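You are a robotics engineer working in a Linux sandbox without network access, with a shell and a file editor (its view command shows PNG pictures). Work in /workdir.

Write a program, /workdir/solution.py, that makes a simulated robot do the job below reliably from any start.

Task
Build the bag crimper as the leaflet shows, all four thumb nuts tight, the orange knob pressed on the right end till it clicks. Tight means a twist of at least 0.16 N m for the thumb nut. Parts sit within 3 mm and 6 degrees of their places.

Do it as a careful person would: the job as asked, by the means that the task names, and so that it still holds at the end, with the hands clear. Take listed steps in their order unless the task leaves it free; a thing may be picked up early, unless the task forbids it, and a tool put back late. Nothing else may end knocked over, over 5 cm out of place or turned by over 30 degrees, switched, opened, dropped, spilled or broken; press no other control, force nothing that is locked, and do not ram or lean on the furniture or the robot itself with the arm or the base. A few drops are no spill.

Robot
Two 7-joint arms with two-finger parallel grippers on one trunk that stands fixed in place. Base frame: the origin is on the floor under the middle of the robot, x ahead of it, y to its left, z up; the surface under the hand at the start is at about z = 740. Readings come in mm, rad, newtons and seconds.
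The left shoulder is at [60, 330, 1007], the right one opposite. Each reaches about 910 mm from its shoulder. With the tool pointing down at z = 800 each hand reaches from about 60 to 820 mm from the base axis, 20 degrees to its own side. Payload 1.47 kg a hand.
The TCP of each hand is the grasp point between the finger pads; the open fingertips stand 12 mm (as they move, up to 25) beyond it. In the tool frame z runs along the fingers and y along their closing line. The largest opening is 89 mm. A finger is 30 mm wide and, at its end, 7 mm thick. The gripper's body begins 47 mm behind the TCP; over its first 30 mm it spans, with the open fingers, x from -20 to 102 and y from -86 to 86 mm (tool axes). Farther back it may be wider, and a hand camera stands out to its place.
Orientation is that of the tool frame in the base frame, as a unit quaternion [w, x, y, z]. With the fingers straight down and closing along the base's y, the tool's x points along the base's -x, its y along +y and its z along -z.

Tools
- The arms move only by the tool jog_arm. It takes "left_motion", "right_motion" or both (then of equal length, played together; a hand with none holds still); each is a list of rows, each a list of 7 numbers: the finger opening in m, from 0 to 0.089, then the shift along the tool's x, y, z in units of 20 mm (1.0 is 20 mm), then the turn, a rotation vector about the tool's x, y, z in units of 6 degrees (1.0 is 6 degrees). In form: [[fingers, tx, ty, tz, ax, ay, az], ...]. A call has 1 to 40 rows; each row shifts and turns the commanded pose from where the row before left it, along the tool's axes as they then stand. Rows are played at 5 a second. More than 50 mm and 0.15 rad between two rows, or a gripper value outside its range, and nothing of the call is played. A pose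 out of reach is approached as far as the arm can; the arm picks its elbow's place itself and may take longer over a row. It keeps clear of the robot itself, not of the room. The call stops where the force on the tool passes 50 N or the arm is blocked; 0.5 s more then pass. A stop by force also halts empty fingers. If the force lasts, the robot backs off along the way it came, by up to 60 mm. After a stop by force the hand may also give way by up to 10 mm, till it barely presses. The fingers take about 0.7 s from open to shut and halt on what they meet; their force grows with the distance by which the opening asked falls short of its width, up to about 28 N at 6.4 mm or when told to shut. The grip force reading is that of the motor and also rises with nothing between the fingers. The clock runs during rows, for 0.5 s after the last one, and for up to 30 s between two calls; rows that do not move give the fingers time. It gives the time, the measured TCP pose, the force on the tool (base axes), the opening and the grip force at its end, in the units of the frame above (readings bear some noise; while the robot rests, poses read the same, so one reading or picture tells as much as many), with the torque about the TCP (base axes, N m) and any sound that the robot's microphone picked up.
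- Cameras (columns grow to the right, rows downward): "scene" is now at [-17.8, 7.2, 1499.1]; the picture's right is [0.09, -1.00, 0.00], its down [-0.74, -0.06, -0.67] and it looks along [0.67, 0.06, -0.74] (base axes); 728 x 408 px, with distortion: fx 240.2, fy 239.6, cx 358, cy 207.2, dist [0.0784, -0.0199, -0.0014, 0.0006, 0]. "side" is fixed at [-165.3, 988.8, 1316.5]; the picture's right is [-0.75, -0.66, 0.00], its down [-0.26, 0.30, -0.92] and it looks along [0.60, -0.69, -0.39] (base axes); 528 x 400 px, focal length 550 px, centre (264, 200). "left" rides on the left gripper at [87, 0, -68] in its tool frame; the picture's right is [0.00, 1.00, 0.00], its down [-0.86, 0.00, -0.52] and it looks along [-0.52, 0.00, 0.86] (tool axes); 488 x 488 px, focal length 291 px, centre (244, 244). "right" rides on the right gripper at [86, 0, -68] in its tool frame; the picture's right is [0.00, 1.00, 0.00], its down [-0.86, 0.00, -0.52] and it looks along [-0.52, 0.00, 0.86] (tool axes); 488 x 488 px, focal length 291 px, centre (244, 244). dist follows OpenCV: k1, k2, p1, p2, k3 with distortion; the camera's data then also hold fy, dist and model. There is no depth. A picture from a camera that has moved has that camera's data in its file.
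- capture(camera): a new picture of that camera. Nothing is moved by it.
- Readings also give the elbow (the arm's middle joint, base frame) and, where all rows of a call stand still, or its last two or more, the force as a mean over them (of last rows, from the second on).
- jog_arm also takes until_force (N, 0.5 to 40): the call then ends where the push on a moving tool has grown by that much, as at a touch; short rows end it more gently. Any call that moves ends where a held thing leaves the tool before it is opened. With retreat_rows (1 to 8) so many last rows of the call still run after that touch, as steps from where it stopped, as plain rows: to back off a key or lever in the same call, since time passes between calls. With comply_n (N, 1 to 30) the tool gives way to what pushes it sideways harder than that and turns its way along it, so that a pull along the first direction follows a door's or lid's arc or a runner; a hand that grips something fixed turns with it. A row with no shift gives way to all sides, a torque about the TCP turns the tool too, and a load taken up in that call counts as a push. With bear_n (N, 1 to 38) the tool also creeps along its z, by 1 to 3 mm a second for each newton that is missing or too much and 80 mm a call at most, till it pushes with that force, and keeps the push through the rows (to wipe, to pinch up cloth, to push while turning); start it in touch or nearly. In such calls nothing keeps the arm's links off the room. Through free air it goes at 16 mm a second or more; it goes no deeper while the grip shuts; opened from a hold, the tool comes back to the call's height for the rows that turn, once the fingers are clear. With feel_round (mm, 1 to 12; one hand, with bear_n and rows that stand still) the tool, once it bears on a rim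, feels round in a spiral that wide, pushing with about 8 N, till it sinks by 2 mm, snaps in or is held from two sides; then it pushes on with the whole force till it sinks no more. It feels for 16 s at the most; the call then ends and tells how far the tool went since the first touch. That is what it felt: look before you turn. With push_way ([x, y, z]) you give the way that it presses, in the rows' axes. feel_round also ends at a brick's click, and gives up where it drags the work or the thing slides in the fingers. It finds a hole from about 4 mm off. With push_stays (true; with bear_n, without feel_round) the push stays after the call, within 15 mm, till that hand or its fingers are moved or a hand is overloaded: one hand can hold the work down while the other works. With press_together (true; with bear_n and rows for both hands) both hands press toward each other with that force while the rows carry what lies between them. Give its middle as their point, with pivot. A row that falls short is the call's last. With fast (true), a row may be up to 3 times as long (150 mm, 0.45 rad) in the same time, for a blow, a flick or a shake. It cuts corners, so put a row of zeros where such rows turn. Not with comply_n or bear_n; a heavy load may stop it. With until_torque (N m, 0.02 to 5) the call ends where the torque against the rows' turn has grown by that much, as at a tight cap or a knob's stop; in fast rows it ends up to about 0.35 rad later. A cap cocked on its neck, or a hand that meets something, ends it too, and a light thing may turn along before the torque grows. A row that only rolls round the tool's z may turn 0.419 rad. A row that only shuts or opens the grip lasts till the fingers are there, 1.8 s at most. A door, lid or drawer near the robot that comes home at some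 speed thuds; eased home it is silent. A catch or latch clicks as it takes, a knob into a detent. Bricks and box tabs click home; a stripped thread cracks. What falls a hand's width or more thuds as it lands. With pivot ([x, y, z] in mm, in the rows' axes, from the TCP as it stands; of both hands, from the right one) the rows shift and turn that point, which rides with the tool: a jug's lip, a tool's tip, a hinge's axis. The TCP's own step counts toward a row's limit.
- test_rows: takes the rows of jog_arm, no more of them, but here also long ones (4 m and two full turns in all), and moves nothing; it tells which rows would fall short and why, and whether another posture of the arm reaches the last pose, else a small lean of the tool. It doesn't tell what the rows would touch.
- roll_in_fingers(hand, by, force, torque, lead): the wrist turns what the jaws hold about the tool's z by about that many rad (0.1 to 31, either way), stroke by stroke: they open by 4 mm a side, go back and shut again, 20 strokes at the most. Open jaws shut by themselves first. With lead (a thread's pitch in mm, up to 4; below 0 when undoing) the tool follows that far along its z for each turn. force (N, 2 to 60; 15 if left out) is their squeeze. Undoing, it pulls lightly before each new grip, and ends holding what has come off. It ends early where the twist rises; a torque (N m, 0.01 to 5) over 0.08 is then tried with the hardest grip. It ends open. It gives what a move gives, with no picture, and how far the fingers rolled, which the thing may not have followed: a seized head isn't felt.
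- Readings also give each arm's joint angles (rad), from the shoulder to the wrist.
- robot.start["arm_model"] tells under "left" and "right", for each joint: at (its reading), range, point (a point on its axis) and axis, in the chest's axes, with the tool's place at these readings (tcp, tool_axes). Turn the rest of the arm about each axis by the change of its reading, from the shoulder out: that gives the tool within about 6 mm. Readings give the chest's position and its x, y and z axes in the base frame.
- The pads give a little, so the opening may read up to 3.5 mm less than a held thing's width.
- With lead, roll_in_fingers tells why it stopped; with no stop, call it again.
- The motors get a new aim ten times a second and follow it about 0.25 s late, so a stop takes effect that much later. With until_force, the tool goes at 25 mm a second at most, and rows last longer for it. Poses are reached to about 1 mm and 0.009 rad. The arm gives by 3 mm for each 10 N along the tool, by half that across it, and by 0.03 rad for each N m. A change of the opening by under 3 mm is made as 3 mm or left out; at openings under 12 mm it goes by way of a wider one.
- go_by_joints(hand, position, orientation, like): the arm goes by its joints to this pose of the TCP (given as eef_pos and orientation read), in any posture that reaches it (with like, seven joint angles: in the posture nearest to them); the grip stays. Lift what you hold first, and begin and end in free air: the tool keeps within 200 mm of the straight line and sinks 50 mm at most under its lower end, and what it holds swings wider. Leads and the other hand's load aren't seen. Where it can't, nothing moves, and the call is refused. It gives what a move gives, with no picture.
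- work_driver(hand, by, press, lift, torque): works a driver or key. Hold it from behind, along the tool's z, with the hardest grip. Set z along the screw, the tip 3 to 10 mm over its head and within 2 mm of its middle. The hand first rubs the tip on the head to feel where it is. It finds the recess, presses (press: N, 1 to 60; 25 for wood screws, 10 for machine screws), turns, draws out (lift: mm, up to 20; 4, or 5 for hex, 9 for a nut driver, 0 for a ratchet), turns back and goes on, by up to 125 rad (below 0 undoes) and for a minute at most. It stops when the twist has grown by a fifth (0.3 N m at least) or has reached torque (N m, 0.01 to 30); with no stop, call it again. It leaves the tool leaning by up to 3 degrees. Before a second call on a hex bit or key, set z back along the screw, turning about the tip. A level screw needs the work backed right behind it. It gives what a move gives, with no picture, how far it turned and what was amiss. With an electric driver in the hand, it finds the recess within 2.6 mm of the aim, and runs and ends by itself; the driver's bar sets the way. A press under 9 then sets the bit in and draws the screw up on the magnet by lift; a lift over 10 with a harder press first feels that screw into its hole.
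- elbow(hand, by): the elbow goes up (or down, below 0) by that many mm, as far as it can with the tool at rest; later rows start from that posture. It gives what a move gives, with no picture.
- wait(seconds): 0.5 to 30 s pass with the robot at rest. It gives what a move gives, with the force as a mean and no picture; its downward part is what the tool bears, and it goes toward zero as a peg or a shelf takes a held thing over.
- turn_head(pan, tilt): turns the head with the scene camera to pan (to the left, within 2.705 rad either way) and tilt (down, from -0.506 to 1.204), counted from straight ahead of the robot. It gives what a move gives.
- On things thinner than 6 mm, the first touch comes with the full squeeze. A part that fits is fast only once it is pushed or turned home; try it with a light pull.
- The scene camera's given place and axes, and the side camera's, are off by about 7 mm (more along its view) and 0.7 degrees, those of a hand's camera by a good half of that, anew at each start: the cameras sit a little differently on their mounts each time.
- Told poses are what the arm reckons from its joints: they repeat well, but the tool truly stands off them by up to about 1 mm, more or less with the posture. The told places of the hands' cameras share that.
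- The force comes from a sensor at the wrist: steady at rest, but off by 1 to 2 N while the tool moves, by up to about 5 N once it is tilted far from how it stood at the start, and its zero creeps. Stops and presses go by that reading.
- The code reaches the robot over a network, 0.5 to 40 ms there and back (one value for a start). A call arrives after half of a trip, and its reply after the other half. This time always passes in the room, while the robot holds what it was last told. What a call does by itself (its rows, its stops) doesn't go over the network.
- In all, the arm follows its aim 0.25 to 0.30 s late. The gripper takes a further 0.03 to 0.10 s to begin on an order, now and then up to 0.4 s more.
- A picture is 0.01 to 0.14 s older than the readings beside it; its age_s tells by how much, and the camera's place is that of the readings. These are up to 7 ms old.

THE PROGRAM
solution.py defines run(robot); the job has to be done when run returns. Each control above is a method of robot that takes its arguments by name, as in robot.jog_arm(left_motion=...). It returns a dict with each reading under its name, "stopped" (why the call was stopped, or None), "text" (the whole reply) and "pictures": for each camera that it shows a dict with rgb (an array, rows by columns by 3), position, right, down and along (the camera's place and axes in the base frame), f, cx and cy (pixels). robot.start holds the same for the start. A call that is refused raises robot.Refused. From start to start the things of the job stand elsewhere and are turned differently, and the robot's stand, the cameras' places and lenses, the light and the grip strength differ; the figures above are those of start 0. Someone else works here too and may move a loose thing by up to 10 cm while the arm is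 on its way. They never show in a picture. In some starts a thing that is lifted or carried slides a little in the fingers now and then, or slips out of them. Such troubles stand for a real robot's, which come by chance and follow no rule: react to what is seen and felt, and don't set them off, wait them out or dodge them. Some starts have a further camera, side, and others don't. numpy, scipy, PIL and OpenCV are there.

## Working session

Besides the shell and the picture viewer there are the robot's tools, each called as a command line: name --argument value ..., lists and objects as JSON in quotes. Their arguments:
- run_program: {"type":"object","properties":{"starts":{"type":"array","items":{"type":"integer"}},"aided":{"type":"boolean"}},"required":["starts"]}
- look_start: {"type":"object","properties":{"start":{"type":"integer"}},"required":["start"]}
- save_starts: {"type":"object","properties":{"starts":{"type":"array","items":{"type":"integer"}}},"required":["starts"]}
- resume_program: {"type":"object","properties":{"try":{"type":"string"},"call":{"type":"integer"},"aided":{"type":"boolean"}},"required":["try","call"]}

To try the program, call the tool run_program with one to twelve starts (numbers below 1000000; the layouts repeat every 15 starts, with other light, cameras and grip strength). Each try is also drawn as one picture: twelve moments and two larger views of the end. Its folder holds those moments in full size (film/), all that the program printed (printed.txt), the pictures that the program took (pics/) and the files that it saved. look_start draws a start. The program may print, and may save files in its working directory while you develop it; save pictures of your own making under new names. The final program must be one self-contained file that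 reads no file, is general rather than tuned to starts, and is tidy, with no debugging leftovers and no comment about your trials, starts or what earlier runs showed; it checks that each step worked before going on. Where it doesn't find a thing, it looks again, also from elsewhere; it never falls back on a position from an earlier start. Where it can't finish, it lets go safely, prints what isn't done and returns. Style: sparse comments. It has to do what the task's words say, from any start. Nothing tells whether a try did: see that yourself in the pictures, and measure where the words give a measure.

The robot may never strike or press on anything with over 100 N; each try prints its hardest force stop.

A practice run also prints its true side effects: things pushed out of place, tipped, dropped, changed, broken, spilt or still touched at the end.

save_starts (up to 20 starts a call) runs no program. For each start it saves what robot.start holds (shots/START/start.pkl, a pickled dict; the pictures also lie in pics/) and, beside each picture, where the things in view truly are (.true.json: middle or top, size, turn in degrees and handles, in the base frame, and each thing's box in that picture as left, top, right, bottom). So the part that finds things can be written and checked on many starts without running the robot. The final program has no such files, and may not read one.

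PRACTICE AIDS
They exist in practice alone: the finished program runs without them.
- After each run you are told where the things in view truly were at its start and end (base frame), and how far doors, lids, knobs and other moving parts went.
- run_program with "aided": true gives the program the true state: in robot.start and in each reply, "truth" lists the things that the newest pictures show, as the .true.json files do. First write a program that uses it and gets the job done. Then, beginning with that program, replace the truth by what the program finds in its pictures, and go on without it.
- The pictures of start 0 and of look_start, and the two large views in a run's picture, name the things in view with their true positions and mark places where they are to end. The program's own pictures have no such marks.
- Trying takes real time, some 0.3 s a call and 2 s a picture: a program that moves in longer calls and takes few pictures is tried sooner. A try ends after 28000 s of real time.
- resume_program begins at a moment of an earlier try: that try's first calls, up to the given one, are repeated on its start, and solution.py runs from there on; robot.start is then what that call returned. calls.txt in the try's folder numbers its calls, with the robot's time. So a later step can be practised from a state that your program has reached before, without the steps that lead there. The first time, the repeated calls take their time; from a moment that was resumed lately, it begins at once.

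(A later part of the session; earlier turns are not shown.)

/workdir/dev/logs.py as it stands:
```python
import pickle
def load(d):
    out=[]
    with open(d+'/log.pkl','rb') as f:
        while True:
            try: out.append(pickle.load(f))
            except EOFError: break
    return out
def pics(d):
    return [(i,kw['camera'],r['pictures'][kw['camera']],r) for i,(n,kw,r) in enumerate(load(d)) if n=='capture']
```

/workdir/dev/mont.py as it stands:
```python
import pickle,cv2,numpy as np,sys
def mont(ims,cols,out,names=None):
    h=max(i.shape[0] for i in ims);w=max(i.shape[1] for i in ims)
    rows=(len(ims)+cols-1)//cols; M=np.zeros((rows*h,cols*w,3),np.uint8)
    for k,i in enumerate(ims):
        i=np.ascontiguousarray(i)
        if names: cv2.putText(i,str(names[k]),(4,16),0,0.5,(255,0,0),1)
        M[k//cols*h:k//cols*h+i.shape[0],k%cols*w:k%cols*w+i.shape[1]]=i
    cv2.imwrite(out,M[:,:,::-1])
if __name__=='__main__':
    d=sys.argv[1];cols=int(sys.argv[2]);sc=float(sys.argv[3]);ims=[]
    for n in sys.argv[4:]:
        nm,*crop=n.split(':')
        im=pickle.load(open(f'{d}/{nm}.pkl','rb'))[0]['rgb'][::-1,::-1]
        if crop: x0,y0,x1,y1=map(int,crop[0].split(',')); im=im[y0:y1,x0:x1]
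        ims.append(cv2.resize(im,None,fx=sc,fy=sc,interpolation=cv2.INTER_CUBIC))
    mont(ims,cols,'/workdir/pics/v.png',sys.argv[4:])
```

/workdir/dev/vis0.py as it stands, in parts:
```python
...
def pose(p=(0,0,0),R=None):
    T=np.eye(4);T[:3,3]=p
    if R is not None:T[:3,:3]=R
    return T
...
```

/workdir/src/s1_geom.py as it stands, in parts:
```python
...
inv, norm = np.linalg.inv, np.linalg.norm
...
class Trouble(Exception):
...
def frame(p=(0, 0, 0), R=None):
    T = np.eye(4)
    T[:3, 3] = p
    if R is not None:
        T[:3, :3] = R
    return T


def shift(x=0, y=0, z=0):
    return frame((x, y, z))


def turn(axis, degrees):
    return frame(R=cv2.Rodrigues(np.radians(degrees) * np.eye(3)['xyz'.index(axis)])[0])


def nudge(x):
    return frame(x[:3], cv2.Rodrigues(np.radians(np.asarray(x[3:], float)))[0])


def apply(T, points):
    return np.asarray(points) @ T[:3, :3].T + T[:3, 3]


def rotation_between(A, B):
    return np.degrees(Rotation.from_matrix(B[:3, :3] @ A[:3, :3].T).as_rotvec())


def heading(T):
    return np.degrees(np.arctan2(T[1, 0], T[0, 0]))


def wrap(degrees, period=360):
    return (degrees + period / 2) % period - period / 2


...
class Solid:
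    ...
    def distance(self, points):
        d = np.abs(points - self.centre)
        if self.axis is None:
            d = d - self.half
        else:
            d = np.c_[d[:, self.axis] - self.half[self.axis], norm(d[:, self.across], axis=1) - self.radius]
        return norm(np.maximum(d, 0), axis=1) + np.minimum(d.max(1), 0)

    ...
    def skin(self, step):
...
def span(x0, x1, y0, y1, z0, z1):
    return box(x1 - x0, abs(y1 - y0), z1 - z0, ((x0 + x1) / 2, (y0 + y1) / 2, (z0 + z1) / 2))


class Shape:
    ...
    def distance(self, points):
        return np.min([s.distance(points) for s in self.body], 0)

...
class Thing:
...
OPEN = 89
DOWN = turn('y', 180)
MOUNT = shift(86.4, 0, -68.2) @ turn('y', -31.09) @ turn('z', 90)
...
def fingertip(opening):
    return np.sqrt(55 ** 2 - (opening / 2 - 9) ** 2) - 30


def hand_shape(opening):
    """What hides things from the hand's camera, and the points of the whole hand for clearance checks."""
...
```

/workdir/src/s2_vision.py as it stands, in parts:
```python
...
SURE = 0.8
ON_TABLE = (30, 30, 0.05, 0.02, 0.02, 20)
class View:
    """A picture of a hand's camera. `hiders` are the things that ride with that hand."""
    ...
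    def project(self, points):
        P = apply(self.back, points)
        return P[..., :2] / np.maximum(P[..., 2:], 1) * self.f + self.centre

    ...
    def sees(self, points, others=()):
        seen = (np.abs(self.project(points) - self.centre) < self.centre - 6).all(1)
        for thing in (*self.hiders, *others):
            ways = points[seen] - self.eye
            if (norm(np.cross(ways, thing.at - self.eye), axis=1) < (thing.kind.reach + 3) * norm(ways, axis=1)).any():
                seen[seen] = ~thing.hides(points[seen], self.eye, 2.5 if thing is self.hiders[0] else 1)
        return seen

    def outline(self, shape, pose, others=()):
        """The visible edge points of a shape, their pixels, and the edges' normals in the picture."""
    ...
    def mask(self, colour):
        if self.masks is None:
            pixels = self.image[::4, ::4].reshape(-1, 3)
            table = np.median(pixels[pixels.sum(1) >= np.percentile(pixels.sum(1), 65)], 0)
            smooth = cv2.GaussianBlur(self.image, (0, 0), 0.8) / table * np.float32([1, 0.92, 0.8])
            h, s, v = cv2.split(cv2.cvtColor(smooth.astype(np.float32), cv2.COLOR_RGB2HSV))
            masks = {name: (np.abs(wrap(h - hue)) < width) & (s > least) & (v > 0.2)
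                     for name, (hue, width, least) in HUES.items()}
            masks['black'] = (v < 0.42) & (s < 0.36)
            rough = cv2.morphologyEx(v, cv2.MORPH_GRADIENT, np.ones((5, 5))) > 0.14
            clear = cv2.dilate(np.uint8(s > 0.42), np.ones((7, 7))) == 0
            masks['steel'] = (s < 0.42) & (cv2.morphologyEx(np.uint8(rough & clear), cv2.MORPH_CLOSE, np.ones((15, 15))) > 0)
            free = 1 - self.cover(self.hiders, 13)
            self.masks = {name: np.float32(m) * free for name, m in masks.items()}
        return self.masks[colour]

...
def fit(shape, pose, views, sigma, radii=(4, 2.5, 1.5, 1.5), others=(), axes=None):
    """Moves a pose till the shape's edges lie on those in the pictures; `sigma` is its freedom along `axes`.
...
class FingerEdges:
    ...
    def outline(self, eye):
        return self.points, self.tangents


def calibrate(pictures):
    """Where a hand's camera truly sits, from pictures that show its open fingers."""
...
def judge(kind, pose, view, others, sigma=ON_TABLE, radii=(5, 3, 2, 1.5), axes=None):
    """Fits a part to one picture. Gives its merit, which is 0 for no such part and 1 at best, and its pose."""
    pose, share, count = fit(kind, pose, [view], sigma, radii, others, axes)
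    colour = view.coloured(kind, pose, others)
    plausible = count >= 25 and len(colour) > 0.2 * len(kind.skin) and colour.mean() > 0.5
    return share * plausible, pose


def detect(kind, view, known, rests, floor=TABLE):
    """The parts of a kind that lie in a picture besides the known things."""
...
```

```bash
cd /workdir && cat > src/s3_arm.py <<'EOF'


# ---------------------------------------------------------------- an arm

class Arm:
    """`pose` is where the tool was measured, `aim` where it was sent, `load` the held part in the tool's frame."""

    def __init__(self, robot, name):
        self.robot, self.name, self.side = robot, name, 1 if name == 'left' else -1
        model = robot.start['arm_model'][name]
        chest = frame(robot.start['chest position'], np.transpose(robot.start['chest axes']))
        self.zero, self.limits = np.array(model['at']), np.transpose(model['range']) + [[0.12], [-0.12]]
        self.limits[0, 3] = 0.45
        self.points, self.axes = apply(chest, model['point']), np.array(model['axis']) @ chest[:3, :3].T
        self.tcp = chest @ frame(model['tcp'], Rotation.from_matrix(np.transpose(model['tool_axes'])).as_matrix())
        self.shoulder = self.points[1]
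        self.mount, self.bias, self.load, self.asked = MOUNT, np.zeros(3), None, OPEN
        self.read(robot.start, True)

    def forward(self, q):
        T, points, axes = np.eye(4), [], []
        for point, axis, angle in zip(self.points, self.axes, q - self.zero):
            points.append(T[:3, :3] @ point + T[:3, 3])
            axes.append(T[:3, :3] @ axis)
            R = cv2.Rodrigues(axis * angle)[0]
            T = T @ frame(point - R @ point, R)
        return T @ self.tcp, np.array(points), np.array(axes)

    def solve(self, pose):
        """Joint angles for a pose of the tool with the elbow up, or None."""
        if norm(apply(pose, (0, 0, -217)) - self.shoulder) > 760:
            return None
        d, (low, high) = pose[:3, 3] - self.shoulder, self.limits
        for wrist in (0, 1.2, -1.2):
            q = np.array([-self.side * np.arctan2(d[1], d[0]), 0.2, 0, 1.3, wrist, 1.1, 0])
            tool, _, axes = self.forward(q)
            M = tool[:3, :3].T @ pose[:3, :3]
            q[6] = np.arctan2(M[1, 0] - M[0, 1], M[0, 0] + M[1, 1]) * np.sign(axes[6] @ tool[:3, 2])
            for i in range(45):
                tool, points, axes = self.forward(q)
                error = np.r_[(pose - tool)[:3, 3] / 250, np.radians(rotation_between(tool, pose))]
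                if i > 20 and norm(error) < 0.002:
                    return q
                J = np.c_[np.cross(axes, tool[:3, 3] - points) / 250, axes].T
                ease = 0.5 * (np.clip(q, low + 0.3, high - 0.3) - q) - 0.15 * q * (0, 0, 1, 0, 0.3, 0, 0)
                ease *= i < 20
                step = ease + J.T @ np.linalg.solve(J @ J.T + 1e-3 * np.eye(6), error - J @ ease)
                q = np.clip(q + step / max(1, np.abs(step).max() / 0.35), low, high)
            if norm(error) > 0.3:
                break
        return None

    def links(self, q):
        joints = self.forward(q)[1]
        return np.vstack([np.linspace(joints[3], joints[5], 8), joints[6]])

    def read(self, reply, settle):
        def reading(what):
            return np.array(reply[f'{self.name}_{what}'], float)
        self.pose = frame(reading('eef_pos') + self.bias, Rotation.from_quat(np.roll(reading('orientation'), -1)).as_matrix())
        self.q, self.opening = reading('joint angles'), float(reading('opening'))
        self.force, self.torque, self.text = reading('contact_force'), reading('torque'), reply['text']
        if settle:
            self.aim = self.pose

    def call(self, tool, **arguments):
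        try:
            reply = getattr(self.robot, tool)(**arguments)
        except self.robot.Refused as why:
            raise Trouble(f'{tool} was refused: {why}') from None
        self.read(reply, True)
        return reply['stopped']

    def play(self, rows, **options):
        return self.call('jog_arm', **{f'{self.name}_motion': np.array(rows, float).tolist()}, **options)

    def still(self, n):
        return [[self.asked / 1000, 0, 0, 0, 0, 0, 0]] * n

    def move(self, target, step=25, opening=None, **options):
        """Moves straight to a pose by so many mm a row. Tells why it stopped short, if it did."""
        self.asked = self.asked if opening is None else opening
        start = self.aim
        way, spin = (target - start)[:3, 3], start[:3, :3].T @ rotation_between(start, target)
        n = int(max(norm(way) / step, norm(spin) / 6)) + 1
        rows = [[self.asked / 1000, *(way @ (start @ nudge([0, 0, 0, *spin * i / n]))[:3, :3] / n / 20), *spin / n / 6]
                for i in range(n)]
        for i in range(0, n, 40):
            stopped = self.play(rows[i:i + 40], **options)
            if stopped:
                print('   stop', stopped[:90], self.force, (target - self.pose)[:3, 3].round(1))  #DEV
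                return stopped
        self.aim = target
        return None

    def adjust(self, target, **options):
        """Like move, but makes up for the amount by which the tool stands off its aim."""
        return self.move(target @ inv(self.pose) @ self.aim, **options)

    def grip(self, opening):
        aim, self.asked = self.aim, opening
        if not self.play(self.still(1)):
            self.aim = aim

    def swing(self, pose, q):
        x, y, z, w = Rotation.from_matrix(pose[:3, :3]).as_quat().tolist()
        stopped = self.call('go_by_joints', hand=self.name, position=(pose[:3, 3] - self.bias).tolist(),
                            orientation=[w, x, y, z], like=q.tolist())
        if stopped:
            raise Trouble(f'the {self.name} arm was stopped: {stopped}')
        self.aim = pose

    def picture(self):
        return self.robot.capture(camera=self.name)['pictures'][self.name]

    def look(self):
        view = View(self.picture(), max(self.opening, 10), self.mount)
        self.bias = self.bias + 0.3 * (view.tool - self.pose)[:3, 3]
        self.pose = view.tool
        return view
EOF
grep -o "stopped[^']*" -h runs/*/printed.txt | sort | uniq -c | sort -rn | head; python - <<'EOF'
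import sys; sys.path[:0]=['/workdir/dev']
from logs import *
L=load('/workdir/runs/006_start7')
print(L[1][2]['text']); print(L[3][2]['text'][:600]); print([k for k in L[1][2]])
exec(open('/workdir/src/s1_geom.py').read()+open('/workdir/src/s2_vision.py').read()+open('/workdir/src/s3_arm.py').read())
class R: start=L[0][2]
a=Arm(R,'right'); import time
print(a.shoulder, a.points.round(), a.tcp[:3,3])
for z in(770,880,950,980):
  for tilt in(0,30,60):
    lo,hi=400,1000;t=time.time()
    for i in range(10):
        m=(lo+hi)/2; P=shift(60+m,-330,z)@turn('y',-tilt)@turn('z',180)@DOWN
        if a.solve(P) is None: hi=m
        else: lo=m;d=norm(apply(P,(0,0,-217))-a.shoulder)
    print(z,tilt,round(lo),round(d),round(time.time()-t,2),end=' | ')
  print()
EOF
```

```text
      1 stopped in row 3 (right hand): the held thing left the tool; the commanded pose is now the measured one t 25.5
      1 stopped
t: 3.0
left_eef_pos: [417.4, 200.2, 1029.1]
left_orientation: [0.0, 0.0, 1.0, 0.0]
left_contact_force: [0.3, -0.8, -0.1]
left_torque: [0.11, 0.04, 0.01]
left_opening: 88.8
left_grip_force: 0.1
left_joint angles: [0.668, -0.347, -0.276, 2.197, -0.098, 1.281, -2.705]
left_elbow: [28.1, 374.1, 1300.2]
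right_eef_pos: [330.3, -450.4, 1019.6]
right_orientation: [-0.001, 1.0, -0.003, 0.0]
right_contact_force: [0.1, -0.4, -0.1]
right_torque: [0.06, 0.01, 0.0]
right_opening: 88.8
right_grip_force: 0.0
right_joint angles: [-0.407, -0.634, -0.012, 2.449, -0.005, 1.326, -0.41]
right_elbow: [-61.1, -279.0, 1274.2]
chest position: [-0.0, -0.1, 1007.0]
chest axes: [[1.0, 0.0, 0.0], [0.0, 1.0, 0.0001], [0.0, -0.0001, 1.0]]
head pan, tilt: [0.079, 0.941]
taken
['stopped', 'text', 't', 'left_eef_pos', 'left_orientation', 'left_contact_force', 'left_torque', 'left_opening', 'left_grip_force', 'left_joint angles', 'left_elbow', 'right_eef_pos', 'right_orientation', 'right_contact_force', 'right_torque', 'right_opening', 'right_grip_force', 'right_joint angles', 'right_elbow', 'chest position', 'chest axes', 'head pan, tilt', 'truth', 'pictures']
[  59.934 -330.012 1007.   ] [[  60. -330. 1007.]
 [  60. -330. 1007.]
 [  47. -453. 1272.]
 [  90. -426. 1287.]
 [ 372. -220. 1318.]
 [ 372. -220. 1318.]
 [ 430. -170. 1221.]] [ 430.36592 -170.48608 1071.3    ]
770 0 725 725 0.13 | 770 30 835 729 0.12 | 770 60 875 699 0.11 | 
880 0 714 720 0.15 | 880 30 836 730 0.17 | 880 60 897 709 0.15 | 
950 0 696 715 0.13 | 950 30 827 731 0.13 | 950 60 900 714 0.13 | 
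980 0 687 712 0.12 | 980 30 821 730 0.13 | 980 60 900 717 0.12 | 
```

```bash
cd /workdir && python - <<'EOF'
s=open('src/s2_vision.py').read()
s=s.replace("""            masks['black'] =""","""            masks['table'] = (np.abs(h - 36) < 16) & (s < 0.36) & (v > 0.68)
            masks['black'] =""")
open('src/s2_vision.py','w').write(s)
s=open('src/s3_arm.py').read()
s=s.replace("> 760:","> 735:")
open('src/s3_arm.py','w').write(s)
EOF
cat > src/s4_plan.py <<'EOF'


# ---------------------------------------------------------------- places and grips

class Slot:
    """A part's place on the base. It slides in by `depth` against `way` and may be let go up to `drop` short of it."""

    def __init__(self, kind, x, y, z, yaw=0, depth=None, drop=0, tilt=0, lean=0):
        self.kind, self.pose, self.drop, self.tilt = kind, shift(x, y, z) @ turn('z', yaw), drop, tilt
        self.depth = STUD_TOP - z + kind.rests[0][2, 3] if depth is None else depth
        foot = self.pose @ shift(z=-kind.half[2])
        self.held = foot @ turn('x', lean) @ inv(foot) @ self.pose

    def __str__(self):
        return f'{self.kind.name} at {self.pose[0, 3]:.0f}, {self.pose[1, 3]:.0f}'


def bearings(kind, z, drop):
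    return [Slot(kind, x, ROW_Y, z, 90, drop=drop) for x in (-85, 85)]


SLOTS = [*bearings(LOWER, 33, 24), Slot(DRIVE, 0, ROW_Y, 48, depth=15, tilt=16),
         *bearings(DOUBLE, 63, 10), Slot(PINK, 0, ROW_Y, 78, depth=15, tilt=16),
         *bearings(COVER, 87, 16), Slot(FEED, 0, -22, 40, depth=12, drop=6, tilt=9, lean=8),
         *[Slot(SLEEVE, x, y, 106, drop=8) for x, y in STUDS], Slot(BRIDGE, 0, ROW_Y, 123, drop=4)]
NUT_SLOTS = [Slot(NUT, x, y, 140.5) for x, y in STUDS]
RACK = Shape([span(-62, 62, -55, 55, 0, 7)] + [span(x - 9, x + 9, -55, 55, 0, 21) for x in (-53, 53)])
CRUISE = TABLE + STUD_TOP + 45
PAD = 10


def pointing(yaw, tilt=0):
    """The tool turned down with its camera towards `yaw`; `tilt` leans the fingers that way too."""
    return turn('z', yaw + 180) @ turn('y', tilt) @ DOWN


def slant(tool):
    return np.degrees(np.arccos(np.clip(-tool[2, 2], -1, 1)))


def pinch(point, yaw, tilt, width, floor):
    """The tool's pose with the pads on a point, as near their middle as the floor allows."""
    corner = np.array([-15.5 * np.sign(tilt), 0, fingertip(width)])
    inward = np.array([0, 0, fingertip(width) - PAD]) - corner
    R = pointing(yaw, tilt)
    share = min(1, (point[2] - floor - 3) / (R[2, :3] @ inward))
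    return frame(point) @ R @ frame(-corner - share * inward)


def grips(thing):
    """Ways to take a part as it lies: cost, pose of the tool and width between the pads."""
    kind, pose = thing.kind, thing.pose
    floor = apply(pose, kind.corners)[:, 2].min()
    level = [i for i in range(3) if abs(pose[2, i]) < 0.6]
    for solid in kind.body if kind is BRIDGE else kind.body[:1]:
        standing = solid.axis is not None and solid.axis not in level
        if standing:
            sides = [(yaw, solid.centre, 2 * solid.radius) for yaw in range(0, 360, 15)]
        else:
            sides = [(np.degrees(np.arctan2(pose[1, along], pose[0, along])) + flip,
                      solid.centre + offset * np.eye(3)[along], 2 * solid.half[across])
                     for along, across in itertools.permutations(level, 2) if solid.half[across] < 40
                     for offset in (0, -10, 10, -20, 20, -32, 32) if abs(offset) < solid.half[along] - 7
                     for flip in (0, 180)]
        for yaw, centre, width in sides:
            point = apply(pose, centre)
            if solid.axis is None or standing:
                point[2] = max(point[2], apply(pose, solid.corners)[:, 2].max() - PAD)
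            for tilt in (0, 15, -15, 30, -30, 45, -45, 60):
                cost = abs(tilt) / 15 + norm(centre) / 6 + 3 * (width > 60)
                yield cost, pinch(point, yaw, tilt, width, floor), width


def symmetries(kind):
    spins = [np.eye(4)] if kind.spin is None else [turn('xyz'[kind.spin], a) for a in range(0, 360, 15)]
    return [A @ S for A in kind.alike for S in spins]


def raised(tool, opening, load=None):
    """The pose above this one from which the arm may swing over everything."""
    points = hand_shape(opening)[1] if load is None else np.vstack([hand_shape(opening)[1], apply(load.pose, load.kind.corners)])
    return shift(z=max(0, CRUISE - apply(tool, points)[:, 2].min())) @ tool


def awkwardness(arm, tool):
    d = tool[:3, 3] - arm.shoulder
    return abs(wrap(heading(tool) - np.degrees(np.arctan2(d[1], d[0])))) / 120 + norm(d[:2]) / 300


def turned(points, angles):
    c, s = np.cos(angles), np.sin(angles)
    return np.stack([c * points[..., 0] - s * points[..., 1], s * points[..., 0] + c * points[..., 1]], -1)


def drag(states, studs, ways):
    """The course (x, y, angle) that the base takes when a stud is pulled along a straight way."""
    course, step = [], ways / 8
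    for _ in range(8):
        arm = turned(studs, states[:, 2])
        spin = (arm[:, 0] * step[:, 1] - arm[:, 1] * step[:, 0]) / (100 ** 2 + (arm ** 2).sum(1))
        states = states + np.c_[step - spin[:, None] * arm[:, ::-1] * (-1, 1), spin]
        course.append(states)
    return np.stack(course, 1)


def off_bench(states, arms, slack=0):
    """How far the base is from where both hands reach its studs from above and the axle points sideways."""
    studs = states[:, None, :2] + turned(np.array(STUDS), states[:, 2:])
    far = np.max([norm(studs - arm.shoulder[:2], axis=2).max(1) for arm in arms], 0) - 660
    askew = np.abs(wrap(np.degrees(states[:, 2]) - 90, 180)) - 18
    return np.maximum(np.c_[far, 2 * askew, 430 - states[:, 0]] - slack, 0).sum(1)
EOF
cat > src/s5_job.py <<'EOF'


# ---------------------------------------------------------------- the job

class Job:
    def __init__(self, robot):
        self.arms = [Arm(robot, 'left'), Arm(robot, 'right')]
        self.loose, self.fixed, self.placed, self.base = [], [], {}, None
        self.course = np.zeros((0, 3))
        self.spots = np.zeros((0, 3))

    # ---- keeping clear

    def things(self, without=None):
        return [t for t in (self.base, *self.fixed, *self.placed.values(), *self.loose) if t not in (None, without)]

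    def room(self, points, enough, without=None):
        """Whether all these points are at least so far from everything on the table."""
        for thing in self.things(without):
            near = points[norm(points - thing.at, axis=1) < thing.kind.reach + enough]
            if len(near) and thing.distance(near).min() < enough:
                return False
        return True

    def hand_fits(self, tool, opening, gap):
        points = apply(tool, hand_shape(opening)[1])
        return points[:, 2].min() > TABLE + 2 and self.room(points, gap)

    def posture(self, arm, tool):
        q = arm.solve(tool)
        return q if q is not None and self.room(arm.links(q), 60) else None

    def home(self, arm):
        return frame(arm.shoulder + (270, arm.side * 130, 10)) @ pointing(0)

    def swing_is_clear(self, arm, start, end):
        points = hand_shape(max(arm.opening, 10))[1][::5]
        if arm.load:
            points = np.vstack([points, apply(arm.load.pose, arm.load.kind.skin[::3])])
        return all(self.room(apply(arm.forward(q)[0], points), 10) and self.room(arm.links(q), 55)
                   for q in np.linspace(start, end, 14)[1:-1])

    def park(self, arm):
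        if norm((arm.aim - self.home(arm))[:3, 3]) > 20:
            self.travel(arm, self.home(arm), alone=False)

    def travel(self, arm, tool, alone=True):
        if alone:
            self.park(self.other(arm))
        q = arm.solve(tool)
        if q is None:
            raise Trouble('a pose is out of reach')
        middle = frame(arm.shoulder + (400, -arm.side * 150, 30)) @ pointing(0)
        if not self.swing_is_clear(arm, arm.q, q):
            print('   via middle')  #DEV
            arm.swing(middle, arm.solve(middle))
        try:
            arm.swing(tool, q)
        except Trouble:
            print('   swing refused')  #DEV
            arm.swing(middle, arm.solve(middle))
            arm.swing(tool, q)

    def other(self, arm):
        return self.arms[arm is self.arms[0]]

    def rise(self, arm):
        top = raised(arm.aim, max(arm.opening, 10), arm.load)
        if top[2, 3] > arm.aim[2, 3] + 3:
            arm.move(top)

    # ---- finding things

    def survey(self, shifted=0):
        """Pictures of the whole table from both hands."""
        pictures = []
        for arm, ys in zip(self.arms, ((370, 90), (-490, -200))):
            if arm.asked != OPEN:
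                arm.grip(OPEN)
            for x, y in ((380, ys[0]), (380, ys[1]), (630, ys[1]), (630, ys[0])):
                self.travel(arm, shift(x + shifted / 2, y + shifted, 1110) @ pointing(0, 40) @ frame(-MOUNT[:3, 3]))
                pictures.append((arm, arm.picture()))
        return pictures

    def get_to_know(self):
        pictures = self.survey()
        for arm in self.arms:
            arm.mount = calibrate([p for a, p in pictures if a is arm])
            print('mount', (inv(MOUNT) @ arm.mount)[:3, 3].round(1), rotation_between(np.eye(4), inv(MOUNT) @ arm.mount).round(2))  #DEV
        views = [View(p, OPEN, arm.mount) for arm, p in pictures]
        self.map_table(views)
        self.find_base(views)
        self.find_leaflet()
        for view in views:
            self.notice(view)
        rollers = [t for t in self.loose if t.kind in (DRIVE, PINK) and t.at[2] > TABLE + 20]
        if rollers:
            centre = np.mean([t.at for t in rollers], 0)
            self.fixed.append(Thing(RACK, frame((*centre[:2], TABLE)) @ turn('z', heading(rollers[0].pose))))

    def map_table(self, views):
        grid = np.stack(np.meshgrid(np.arange(100, 1000, 20), np.arange(-800, 800, 20), TABLE), -1).reshape(80, 45, 3)
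        points, bare = grid.reshape(-1, 3), np.zeros(80 * 45, np.uint8)
        for view in views:
            seen = view.sees(points)
            x, y = np.int32(view.project(points[seen])).T
            bare[seen] |= np.uint8(view.mask('table')[y, x])
        bare = cv2.morphologyEx(bare.reshape(80, 45), cv2.MORPH_OPEN, np.ones((3, 3)))
        inner = cv2.erode(cv2.morphologyEx(bare, cv2.MORPH_CLOSE, np.ones((13, 13))), np.ones((9, 9))) > 0
        reach = np.array([norm((grid - arm.shoulder)[..., :2], axis=2) for arm in self.arms]).min(0)
        self.spots = grid[inner & (reach < 650) & (reach > 300) & (grid[..., 0] > 300)]

    def find_base(self, views):
        found = [t for view in views for t in detect(BASE, view, self.fixed, BASE.rests)]
        if not found:
            raise Trouble('the base was not found')
        fits = [fit(BASE, t.pose, views, ON_TABLE, (6, 4, 3)) for t in found]
        self.set_base(max(fits, key=lambda f: f[1] * f[2])[0])

    def set_base(self, pose):
        self.base = self.base or Thing(BASE, pose)
        self.base.pose = pose
        for slot, thing in self.placed.items():
            thing.pose = pose @ slot.pose

    def find_leaflet(self):
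        arm = self.arms[1]
        for yaw in (0, 25, -25):
            views = []
            for dy, z in ((0, 1080), (50, 1130)):
                self.travel(arm, shift(470, self.base.at[1] + dy, z) @ pointing(yaw, 72) @ frame(-MOUNT[:3, 3]))
                views.append(arm.look())
            leaflet = find_leaflet(*views)
            if leaflet:
                self.fixed.append(leaflet)
                return

    def notice(self, view):
        """Brings the list of loose parts up to date with a picture."""
        for thing in list(self.loose):
            others = self.things(thing)
            if view.sees(apply(thing.pose, thing.kind.skin), others).mean() > 0.7:
                merit, pose = judge(thing.kind, thing.pose, view, others)
                if merit > SURE - 0.1:
                    thing.pose = pose
                else:
                    print('   lost', thing.kind.name, thing.at.round(), round(merit, 2))  #DEV
                    self.loose.remove(thing)
        for kind in KINDS[1:]:
            if sum(slot.kind is kind for slot in self.placed) < kind.count:
                self.loose += detect(kind, view, self.things(), kind.rests)

    def candidates(self, kind):
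        for shifted in (0, 80, -80, None):
            found = [t for t in self.loose if t.kind is kind]
            if found:
                return found
            if shifted is None:
                raise Trouble(f'no {kind.name} was found')
            for arm, picture in self.survey(shifted):
                self.notice(View(picture, OPEN, arm.mount))

    # ---- taking and setting down

    def takes(self, things):
        """The ways to take any of these parts that nothing blocks, best first."""
        options = [(cost + awkwardness(arm, tool), arm, thing, tool, width)
                   for thing in things for cost, tool, width in grips(thing) for arm in self.arms]
        for _, arm, thing, tool, width in sorted(options, key=lambda o: o[0]):
            yield Take(self, arm, thing, tool, width)

    def take(self, take):
        """Picks a part up after a close look. Tells whether it was still there."""
        arm, thing = take.arm, take.thing
        if arm.asked != OPEN:
            arm.grip(OPEN)
        self.travel(arm, raised(take.tool, take.width))
        self.notice(arm.look())
        if thing not in self.loose:
            return False
        tool = thing.pose @ inv(take.load.pose)
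        opening = self.opening_for(tool, take.width)
        if opening is None:
            return False
        print(' take', arm.name, thing.kind.name, thing.at.round(), 'slant', round(slant(tool)), 'open', opening, 'load', take.load.at.round(1))  #DEV
        arm.move(shift(z=45) @ tool, opening=opening)
        if arm.move(tool, 5, until_force=8):
            raise Trouble(f'the fingers met something at the {thing.kind.name}')
        arm.grip(0)
        if not take.width - 5 < arm.opening < take.width + 3:
            raise Trouble(f'the {thing.kind.name} is not between the pads')
        self.loose.remove(thing)
        arm.load = take.load
        arm.move(shift(z=25) @ tool, 8)
        self.rise(arm)
        self.still_held(arm)
        return True

    def opening_for(self, tool, width):
        for margin, gap in ((12, 4), (7, 4), (4.5, 2.5)):
            opening = min(OPEN, width + 2 * margin)
            if self.hand_fits(tool, opening, gap):
                return opening
        return None

    def still_held(self, arm):
        if arm.opening < arm.load.width - 6:
            name, arm.load = arm.load.kind.name, None
            raise Trouble(f'the {name} slipped out')

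    def check_load(self, arm):
        """Measures how the part sits in the fingers."""
        self.still_held(arm)
        view, load = arm.look(), arm.load
        axes = view.tool @ frame(load.at)
        best = (0, None)
        for dx, dz, pitch in [(0, 0, 0), *itertools.product((0, -5, 5), (0, 5, 10), (0, -14, 14))]:
            guess = axes @ shift(dx, 0, dz) @ turn('y', pitch) @ inv(axes) @ view.tool @ load.pose
            best = max(best, judge(load.kind, guess, view, (), IN_HAND, (9, 5, 3, 2, 1.5), axes), key=lambda r: r[0])
            if best[0] > SURE:
                break
        if best[0] > 0.55:
            change = inv(axes) @ best[1] @ inv(load.pose) @ frame(load.at)  #DEV
            print('   load', round(best[0], 2), (inv(view.tool) @ best[1])[:3, 3].round(1), 'change', change[:3, 3].round(1), rotation_between(np.eye(4), change).round(1), 'open', arm.opening)  #DEV
            load.pose = inv(view.tool) @ best[1]
        else: print('   load not fitted', round(best[0], 2))  #DEV
        view.hiders.append(Thing(load.kind, view.tool @ load.pose))
        SHOW(self, view)  #DEV
        return view

    def set_downs(self, arm, load, origin, without=None):
        """Poses of the tool and of the part that set a held part down on a free spot, upright if it can be."""
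        kind = load.kind
        spots = self.spots[np.argsort(norm(self.spots - origin, axis=1) + norm(self.spots - self.base.at, axis=1) / 2)]
        spots = (s for s in spots if swept(self.course, s[None, :2]).min(initial=999) > kind.reach + 30
                 and self.room(s[None] + (0, 0, 5), kind.reach + 22, without)
                 and self.base.distance(s[None] + (0, 0, 5))[0] > kind.reach + 50)
        spots = list(itertools.islice(spots, 0, 120, 3))
        for rest in kind.rests:
            tools = [rest @ A @ inv(load.pose) for A in symmetries(kind)]
            tool = min(tools, key=slant)
            if slant(tool) > 62 or apply(tool, hand_shape(load.width)[1])[:, 2].min() < 1:
                continue
            for spot in spots:
                turns = [frame(spot) @ turn('z', yaw) for yaw in range(0, 360, 45)]
                for T in sorted(turns, key=lambda T: awkwardness(arm, T @ tool))[:4]:
                    if (self.hand_fits(shift(z=2) @ T @ tool, load.width + 10, 4) and self.posture(arm, T @ tool) is not None
                            and self.posture(arm, raised(T @ tool, load.width, load)) is not None):
                        yield T @ tool, rest

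    def set_down(self, arm):
        self.check_load(arm)
        load = arm.load
        tool, _ = next(self.set_downs(arm, load, arm.pose[:3, 3]), (None, None))
        if tool is None:
            raise Trouble(f'there is no place to set the {load.kind.name} down')
        print(' set down', load.kind.name, (tool @ load.pose)[:3, 3].round(), 'slant', round(slant(tool)))  #DEV
        self.travel(arm, raised(tool, load.width, load))
        self.still_held(arm)
        arm.move(shift(z=20) @ tool)
        arm.move(shift(z=-2) @ tool, 2, until_force=3)
        self.still_held(arm)
        self.loose.append(Thing(load.kind, tool @ load.pose))
        self.let_go(arm, 10)

    def let_go(self, arm, slack):
        arm.grip(min(OPEN, arm.load.width + slack))
        arm.load = None
        arm.move(shift(z=25) @ arm.aim, 8)
        self.rise(arm)

    def shift_aside(self, things):
        """Moves one of these parts to a free spot near the robot, turning it towards upright."""
        plans = []
        for take in self.takes(things):
            if take.possible():
                _, rest = next(self.set_downs(take.arm, take.load, take.thing.at, take.thing), (None, None))
                if rest is not None:
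                    plans.append(([rest is r for r in take.thing.kind.rests].index(True), len(plans), take))
                    if plans[-1][0] == 0 or len(plans) > 30:
                        break
        if not plans:
            raise Trouble(f'the {things[0].kind.name} cannot be reached')
        take = min(plans)[2]
        if self.take(take):
            self.set_down(take.arm)

    # ---- bringing the base within reach

    def base_state(self):
        return np.array([[*self.base.at[:2], np.radians(heading(self.base.pose))]])

    def plan_pulls(self):
        """Two pulls that bring the base nearest to the bench: the first of them, and the parts in its way."""
        random, n = np.random.default_rng(0), 20000
        studs = np.array(STUDS, float)[random.integers(4, size=(2, n))]
        ways = turned(np.stack([random.uniform(15, 170, (2, n)), np.zeros((2, n))], -1), random.uniform(0, 7, (2, n)))
        ways[1, ::3] = 0
        first = drag(self.base_state().repeat(n, 0), studs[0], ways[0])
        courses = np.concatenate([first, drag(first[:, -1], studs[1], ways[1])], 1)
        cost = (2 * off_bench(courses[:, -1], self.arms) + 0.2 * norm(ways, axis=2).sum(0) + 20 * ways[1].any(1)
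                + 0.2 * off_bench(first[:, -1], self.arms))
        things = [t for t in self.things(self.base) if t not in self.placed.values()]
        outlines = [footprint(t) for t in things]
        plans = []
        for i in np.argsort(cost)[:300]:
            hit = [t for t, points in zip(things, outlines) if swept(courses[i], points).min() < 14]
            plans.append((cost[i] + sum(500 if t in self.fixed else 45 for t in hit), i, hit))
        _, i, hit = min(plans)
        self.course = courses[i]
        print(' pulls', studs[:, i], ways[:, i].round(), 'end', courses[i, -1].round(2), [t.kind.name for t in hit if t in self.loose], len(hit))  #DEV
        return studs[0, i], ways[0, i], [t for t in hit if t in self.loose]

    def pull(self, stud, way):
        point = self.base.pose @ shift(*stud, STUD_TOP - 13)
        for tilt, arm, yaw in itertools.product((0, 20, 35, 50), self.arms[::1 if point[1, 3] > 0 else -1], (0, 40, -40)):
            d = point[:3, 3] - arm.shoulder
            tool = pinch(point[:3, 3], np.degrees(np.arctan2(d[1], d[0])) + yaw, tilt, 8, TABLE)
            poses = [tool, shift(z=50) @ tool, shift(*way) @ tool, shift(*way, 50) @ tool]
            if self.hand_fits(tool, 30, 3) and all(self.posture(arm, T) is not None for T in poses):
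                break
        else:
            raise Trouble('the base is out of reach')
        self.travel(arm, raised(tool, 30))
        before = self.base.pose
        self.check_base(arm.look())
        if norm((self.base.pose - before)[:3, 3]) > 10:
            return
        tool = frame(apply(self.base.pose, (*stud, 0)) - apply(before, (*stud, 0))) @ tool
        arm.move(shift(z=30) @ tool, opening=30)
        if arm.move(tool, 5, until_force=8):
            raise Trouble('the fingers met something at a stud')
        arm.grip(0)
        arm.move(shift(*way) @ tool, 8)
        print('   pulled', arm.name, tilt, arm.force, arm.torque, arm.opening, (arm.aim - arm.pose)[:3, 3].round(1))  #DEV
        arm.move(arm.pose)
        arm.grip(30)
        self.rise(arm)
        x, y, angle = self.course[7]
        self.set_base(shift(x, y, TABLE) @ turn('z', np.degrees(angle)))
        arm.grip(OPEN)
        self.check_base(arm.look())
        print('   base', self.base.at.round(), round(heading(self.base.pose)), 'expected', round(x), round(y), round(np.degrees(angle)))  #DEV

    def check_base(self, view):
        """Measures where the base stands, searching for it if it is not where it was."""
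        others = [t for t in self.things(self.base) if t not in self.placed.values()]
        best = (0, None)
        for dx, dy, yaw in [(0, 0, 0), *itertools.product((0, -16, 16), (0, -16, 16), (0, -9, 9))]:
            guess = self.base.pose @ shift(dx, dy) @ turn('z', yaw)
            parts = [Thing(slot.kind, guess @ slot.pose) for slot in self.placed]
            radii = (16, 10, 6, 4, 2.5, 1.5, 1.5) if best[1] is not None else (6, 4, 2.5, 1.5, 1.5)
            best = max(best, judge(BASE, guess, view, others + parts, BASE_PLAY, radii), key=lambda r: r[0] + (r[1] is not None))
            if best[0] > SURE:
                break
        print('   base fit', round(best[0], 2), best[1][:3, 3].round(1), rotation_between(turn('z', heading(best[1])), best[1]).round(2), round(heading(best[1]), 2))  #DEV
        if best[0] > 0.65:
            self.set_base(best[1])
        else:
            self.find_base([View(picture, OPEN, arm.mount) for arm, picture in self.survey()])
        SHOW(self, view)  #DEV

    def bring_base(self):
        for _ in range(30):
            if off_bench(self.base_state(), self.arms, 18)[0] == 0:
                self.course = np.zeros((0, 3))
                return
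            stud, way, in_the_way = self.plan_pulls()
            self.attempt(self.shift_aside, in_the_way) if in_the_way else self.attempt(self.pull, stud, way)
        raise Trouble('the base could not be brought within reach')

    # ---- assembling

    def seating(self, arm, slot, load):
        """How the held part is to lie in its slot and how far short of it to let go, or None."""
        options = [(self.base.pose @ slot.held @ A @ inv(load.pose), A) for A in symmetries(slot.kind)]
        options = [(tool, A) for tool, A in options if slant(tool) < slot.tilt + 7]
        for drop in range(0, slot.drop + 1, 2):
            for tool, A in sorted(options, key=lambda o: awkwardness(arm, o[0]) + slant(o[0]) / 4):
                if (self.hand_fits(shift(z=drop) @ tool, load.width + 7, 1.5) and self.posture(arm, tool) is not None
                        and self.posture(arm, raised(tool, load.width, load)) is not None):
                    return A, drop
        return None

    def fetch(self, slot):
        """Gets a part into a hand that can put it in this slot."""
        for _ in range(8):
            things = self.candidates(slot.kind)
            take = next((t for t in self.takes(things) if slant(t.tool) < slot.tilt + 1 and t.possible()
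                         and self.seating(t.arm, slot, t.load)), None)
            if take is None:
                self.shift_aside(things)
            elif self.take(take):
                return take.arm
        raise Trouble(f'the {slot.kind.name} could not be picked up')

    def insert(self, arm, slot):
        load = arm.load
        A, drop = self.seating(arm, slot, load)

        def at(height):
            return shift(z=height) @ self.base.pose @ slot.held @ A @ inv(load.pose)
        self.travel(arm, raised(at(0), load.width, load))
        self.check_base(self.check_load(arm))
        arm.adjust(at(slot.depth + 12))
        self.check_base(self.check_load(arm))
        print('   off', (at(slot.depth + 12) - arm.pose)[:3, 3].round(1), 'drop', drop)  #DEV
        entered = max(drop, slot.depth - 10)
        if arm.adjust(at(entered), step=2, until_force=6):
            raise Trouble(f'the {slot} did not go in')
        print('   in', arm.force, (at(entered) - arm.pose)[:3, 3].round(1))  #DEV
        if entered > drop + 4:
            arm.move(shift(z=drop + 3 - entered) @ arm.aim, 5, until_force=10)
            entered = drop + 3
        arm.move(shift(z=(drop or -2) - entered) @ arm.aim, 1.5, until_force=4)
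        print('   down', arm.force, (at(0) - arm.pose)[:3, 3].round(1))  #DEV

    def install(self, slot):
        print('SLOT', slot)  #DEV
        arm = self.fetch(slot)
        self.insert(arm, slot)
        self.let_go(arm, 7)
        self.placed[slot] = Thing(slot.kind, self.base.pose @ slot.pose)
        arm.grip(OPEN)
        view = arm.look()
        self.check_base(view)
        merit, pose = judge(slot.kind, self.placed[slot].pose, view, self.things(self.placed[slot]), (1, 1, 10, 1, 1, 1))
        print('   seated', round(merit, 2), (inv(self.base.pose) @ pose - slot.pose)[:3, 3].round(1))  #DEV

    def attempt(self, step, *arguments):
        try:
            step(*arguments)
        except Trouble as trouble:
            print(trouble)
            raise

    def build(self):
        self.get_to_know()
        self.bring_base()
        for slot in SLOTS:
            self.install(slot)


IN_HAND = (10, 0.1, 10, 0.1, 10, 0.1)
BASE_PLAY = (30, 30, 0.5, 0.1, 0.1, 20)


def footprint(thing):
    points = apply(thing.pose, np.vstack([s.skin(14) for s in thing.kind.body]))
    return np.unique(np.round(points[points[:, 2] < TABLE + STUD_TOP, :2] / 6) * 6, axis=0)


def swept(course, points):
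    """The distances of points on the table from the plate along a course of the base."""
    local = turned(points[None] - course[:, None, :2], -course[:, None, 2])
    return norm(np.maximum(np.abs(local) - BASE.half[:2], 0), axis=2)


class Take:
    def __init__(self, job, arm, thing, tool, width):
        self.job, self.arm, self.thing, self.tool, self.width = job, arm, thing, tool, width
        self.load = Thing(thing.kind, inv(tool) @ thing.pose)
        self.load.width = width

    def possible(self):
        job, arm = self.job, self.arm
        return (arm.solve(self.tool) is not None and job.opening_for(self.tool, self.width) is not None
                and job.posture(arm, self.tool) is not None
                and job.posture(arm, raised(self.tool, self.width, self.load)) is not None)


def run(robot):
    job = Job(robot)
    try:
        job.build()
    except Trouble as trouble:
        print('Not done:', trouble)
EOF
cat > dev/hook.py <<'EOF'


# ================= dev only
import pickle as _pk, time as _time, os as _os, traceback as _tb
np.set_printoptions(suppress=True, linewidth=200)
_SHOWN = []
def SHOW(job, view):
    pass
class _End(BaseException): pass
class _Rec:
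    def __init__(s, robot, replay=(), live=True):
        s.r = robot; s.replay = list(replay); s.live = live; s.n = 0; s.t = 0
        s.start = s.replay[0][2] if s.replay else robot.start
        s.Refused = robot.Refused
        s.f = open('log.pkl' if live else _os.devnull, 'wb'); _pk.dump(('start', {}, s.start), s.f)
    def __getattr__(s, name):
        def call(**kw):
            s.n += 1
            if s.n < len(s.replay):
                nm, _, r = s.replay[s.n]
                if nm != name: print('REPLAY DIVERGED at', s.n, nm, name); raise _End()
            elif not s.live: print('REPLAY END; next', name); raise _End()
            else:
                try: r = getattr(s.r, name)(**kw)
                except s.Refused as e: r = 'refused: ' + str(e)
            _pk.dump((name, kw, r), s.f); s.f.flush()
            if isinstance(r, str): raise s.Refused(r)
            s.t = r.get('t', s.t)
            return r
        return call
_print = print
_R = None
def print(*a): _print(f'[{_R.n}]' if _R else '', *a)
_run = run
def run(robot, replay=(), live=True):
    global _R
    if RESUME and live:
        replay = []
        with open(RESUME[0] + '/log.pkl', 'rb') as f:
            for _ in range(RESUME[1] + 1): replay.append(_pk.load(f))
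    _R = _Rec(robot, replay, live); t0 = _time.time(); c0 = _time.process_time()
    try: _run(_R)
    except _End: pass
    except Exception: print(_tb.format_exc()[-1200:])
    print('END sim', _R.t, 'real', round(_time.time() - t0), 'cpu', round(_time.process_time() - c0))
EOF
cat > build.py <<'EOF'
import glob, sys, re
def source(dev=True, resume=None, extra=None):
    s = ''.join(open(f).read() for f in sorted(glob.glob('/workdir/src/s*.py')))
    if not dev:
        return ''.join(l for l in s.splitlines(True) if not l.rstrip().endswith('#DEV'))
    if extra: s += open(extra).read()
    return s + f'\nRESUME = {resume!r}\n' + open('/workdir/dev/hook.py').read()
if __name__ == '__main__':
    a = sys.argv[1:]
    extra = next((x for x in a if x.endswith('.py')), None); a = [x for x in a if x != extra]
    s = source(False) if a == ['final'] else source(True, ('/workdir/runs/' + a[0], int(a[1])) if a else None, extra)
    compile(s, 'solution.py', 'exec'); open('/workdir/solution.py', 'w').write(s); print(len(s.splitlines()), 'lines')
EOF
cat > dev/replay.py <<'EOF'
"""python dev/replay.py RUN [calls to show as n or n:x0,y0,x1,y1:k ...]"""
import sys; sys.path[:0]=['/workdir','/workdir/dev']
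import build, logs, mont as _m
_a=sys.argv[1:]; _extra=next((x for x in _a if x.endswith('.py')),None); _a=[x for x in _a if x!=_extra]
exec(compile(build.source(extra=_extra),'sol','exec'))
_want={int(a.split(':')[0]):a.split(':')[1:] for a in _a[1:]}; _ims={}
def draw(view,things,k=1,box=None):
    im=cv2.resize(np.uint8(view.image),None,fx=k,fy=k,interpolation=cv2.INTER_CUBIC)
    hid=view.hiders
    for t in things+hid[1:]:
        view.hiders=[h for h in hid if h is not t]
        for u in view.outline(t.kind,t.pose,[o for o in things if o is not t])[1]:
            x,y=np.int32(np.round((u+.5)*k-.5)); im[y,x]=(0,255,0) if t in things else (255,0,255)
    view.hiders=hid
    if box: x0,y0,x1,y1=[int(int(v)*k) for v in box.split(',')]; im=im[y0:y1,x0:x1]
    return im
def SHOW(job,view):
    n=getattr(view,'n',_R.n)
    if n in _want:
        o=_want[n]; _ims[n]=draw(view,job.things(),float(o[1]) if len(o)>1 else 1,o[0] if o else None)
class _Robot:
    class Refused(Exception): pass
_L=logs.load('/workdir/runs/'+_a[0])
if _want: _L=_L[:max(_want)+1]
run(_Robot,_L,False)
if _ims: _m.mont(list(_ims.values()),min(3,len(_ims)),'/workdir/pics/v.png',list(_ims))
EOF
cat > dev/x1.py <<'EOF'
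def _b(self):
    self.get_to_know()
    for t in self.loose: print(t.kind.name, t.at.round(), round(heading(t.pose)))
    self.plan_pulls()
Job.build=_b
EOF
python build.py dev/x1.py
```

```text
1291 lines
```

run_program --starts '[14]' --aided true

```text
start 14: the program ran to its end; ended at 3 s after 1 calls; force stops 0; side effects: none; picture: runs/007_start14/film.png
truly, at the start (base frame, mm): crimper base middle [659.0, -206.0, 810.0], turned -90.0 degrees; feed block middle [507.0, -267.0, 762.0], turned 96.0 degrees; lower bearing middle [414.0, -318.0, 755.0], turned 139.0 degrees; lower bearing middle [795.0, 92.0, 755.0], turned -169.0 degrees; double bearing middle [564.0, 146.0, 755.0], turned -119.0 degrees; double bearing middle [765.0, -174.0, 755.0], turned -1.0 degrees; bearing cover middle [450.0, -148.0, 749.0], turned -104.0 degrees; bearing cover middle [300.0, -88.0, 749.0], turned -61.0 degrees; long axle roller middle [562.0, -424.0, 764.0], turned -71.0 degrees; pink roller middle [594.0, -479.0, 764.0], turned -71.0 degrees; spring sleeve middle [530.0, -162.0, 750.0], turned -133.0 degrees; spring sleeve middle [656.0, -45.0, 750.0], turned 21.0 degrees; spring sleeve middle [488.0, -91.0, 750.0], turned -2.0 degrees; spring sleeve middle [597.0, 64.0, 750.0], turned -67.0 degrees; crimper bridge middle [709.0, -652.0, 747.0], turned -98.0 degrees; thumb nut middle [673.0, 48.0, 748.0], turned -126.0 degrees
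truly, at the end (base frame, mm): crimper base middle [659.0, -206.0, 810.0], turned -90.0 degrees; feed block middle [507.0, -267.0, 762.0], turned 96.0 degrees; lower bearing middle [414.0, -318.0, 755.0], turned 139.0 degrees; lower bearing middle [795.0, 92.0, 755.0], turned -169.0 degrees; double bearing middle [564.0, 146.0, 755.0], turned -119.0 degrees; double bearing middle [765.0, -174.0, 755.0], turned -1.0 degrees; bearing cover middle [450.0, -148.0, 749.0], turned -104.0 degrees; bearing cover middle [300.0, -88.0, 749.0], turned -61.0 degrees; long axle roller middle [562.0, -424.0, 764.0], turned -71.0 degrees; pink roller middle [594.0, -479.0, 764.0], turned -71.0 degrees; spring sleeve middle [530.0, -162.0, 750.0], turned -133.0 degrees; spring sleeve middle [656.0, -45.0, 750.0], turned 21.0 degrees; spring sleeve middle [488.0, -91.0, 750.0], turned -2.0 degrees; spring sleeve middle [597.0, 64.0, 750.0], turned -67.0 degrees; crimper bridge middle [709.0, -652.0, 747.0], turned -98.0 degrees; thumb nut middle [673.0, 48.0, 748.0], turned -126.0 degrees
[1] Not done: a pose is out of reach
[1] END sim 3.2 real 8 cpu 0
```

```bash
cd /workdir && cat > dev/env.py <<'EOF'
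import sys,time; sys.path[:0]=['/workdir','/workdir/dev']
import build, logs
from mont import mont
exec(compile(build.source(),'sol','exec'))
EOF
python - <<'EOF'
exec(open('dev/env.py').read())
L=logs.load('runs/007_start14')
class R: start=L[0][2]
job=Job(R)
for arm, ys in zip(job.arms, ((370, 90), (-490, -200))):
    for x, y in ((380, ys[0]), (380, ys[1]), (630, ys[1]), (630, ys[0])):
        q=arm.solve(shift(x , y , 1110) @ pointing(0, 40) @ frame(-MOUNT[:3, 3])); print(x,y,None if q is None else q.round(2))
    for dy, z in ((0, 1080), (50, 1130)):
        q=arm.solve(shift(470, -100 + dy, z) @ pointing(0, 72) @ frame(-MOUNT[:3, 3])); print(None if q is None else q.round(2))
for n,k,r in logs.load('runs/006_start14'):
    if n=='go_by_joints': print(k['hand'],np.round(k['position']),np.round(k['like'],2))
EOF
```

```text
 380 370 None
 380 90 [ 0.67 -0.65  0.21  2.7  -0.63  0.69  1.28]
 630 90 [ 0.47  0.07 -0.02  2.1  -0.74  0.43  1.05]
 630 370 [-0.03 -0.11 -0.03  2.37  0.21  0.18 -0.25]
 [ 1.06  0.28 -0.04  2.03 -1.7   0.95  2.27]
 [ 0.91  0.07  0.05  2.17 -1.7   0.9   2.18]
 380 -490 [-0.5  -0.94 -0.18  2.9   0.44  0.64 -0.93]
 380 -200 [ 0.43 -1.04  0.15  2.96 -0.36  0.64  0.77]
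 630 -200 [ 0.19 -0.06  0.04  2.28 -0.57  0.27  0.72]
 630 -490 [-0.27 -0.03 -0.02  2.24  0.64  0.31 -0.84]
 [ 0.38 -0.17  0.28  2.54 -2.08  0.7   2.49]
 [ 0.57 -0.17  0.19  2.42 -1.85  0.73  2.25]
 right [ 330. -450. 1020.] [-0.42 -0.63 -0.    2.45 -0.    1.33 -0.42]
 left [ 358.  420. 1022.] [-0.34 -1.17 -0.09  2.96  0.26  0.72 -0.55]
 left [ 358.  110. 1022.] [ 0.65 -0.74  0.18  2.71 -0.57  0.73  1.17]
 left [618. 110. 992.] [ 0.43  0.09 -0.03  2.11 -0.74  0.38  1.02]
 left [618. 380. 992.] [-0.05 -0.05 -0.02  2.34  0.28  0.16 -0.34]
 left [ 330.  450. 1020.] [-0.42 -0.63 -0.    2.45  0.    1.33 -0.42]
 right [ 358. -500. 1022.] [-0.54 -0.92 -0.17  2.83  0.45  0.71 -0.95]
 right [ 358. -190. 1022.] [ 0.48 -1.02  0.14  2.89 -0.38  0.71  0.81]
 right [ 618. -190.  992.] [ 0.23 -0.    0.    2.25 -0.62  0.26  0.79]
 right [ 618. -500.  992.] [-0.31  0.03  0.01  2.2   0.68  0.3  -0.89]
```

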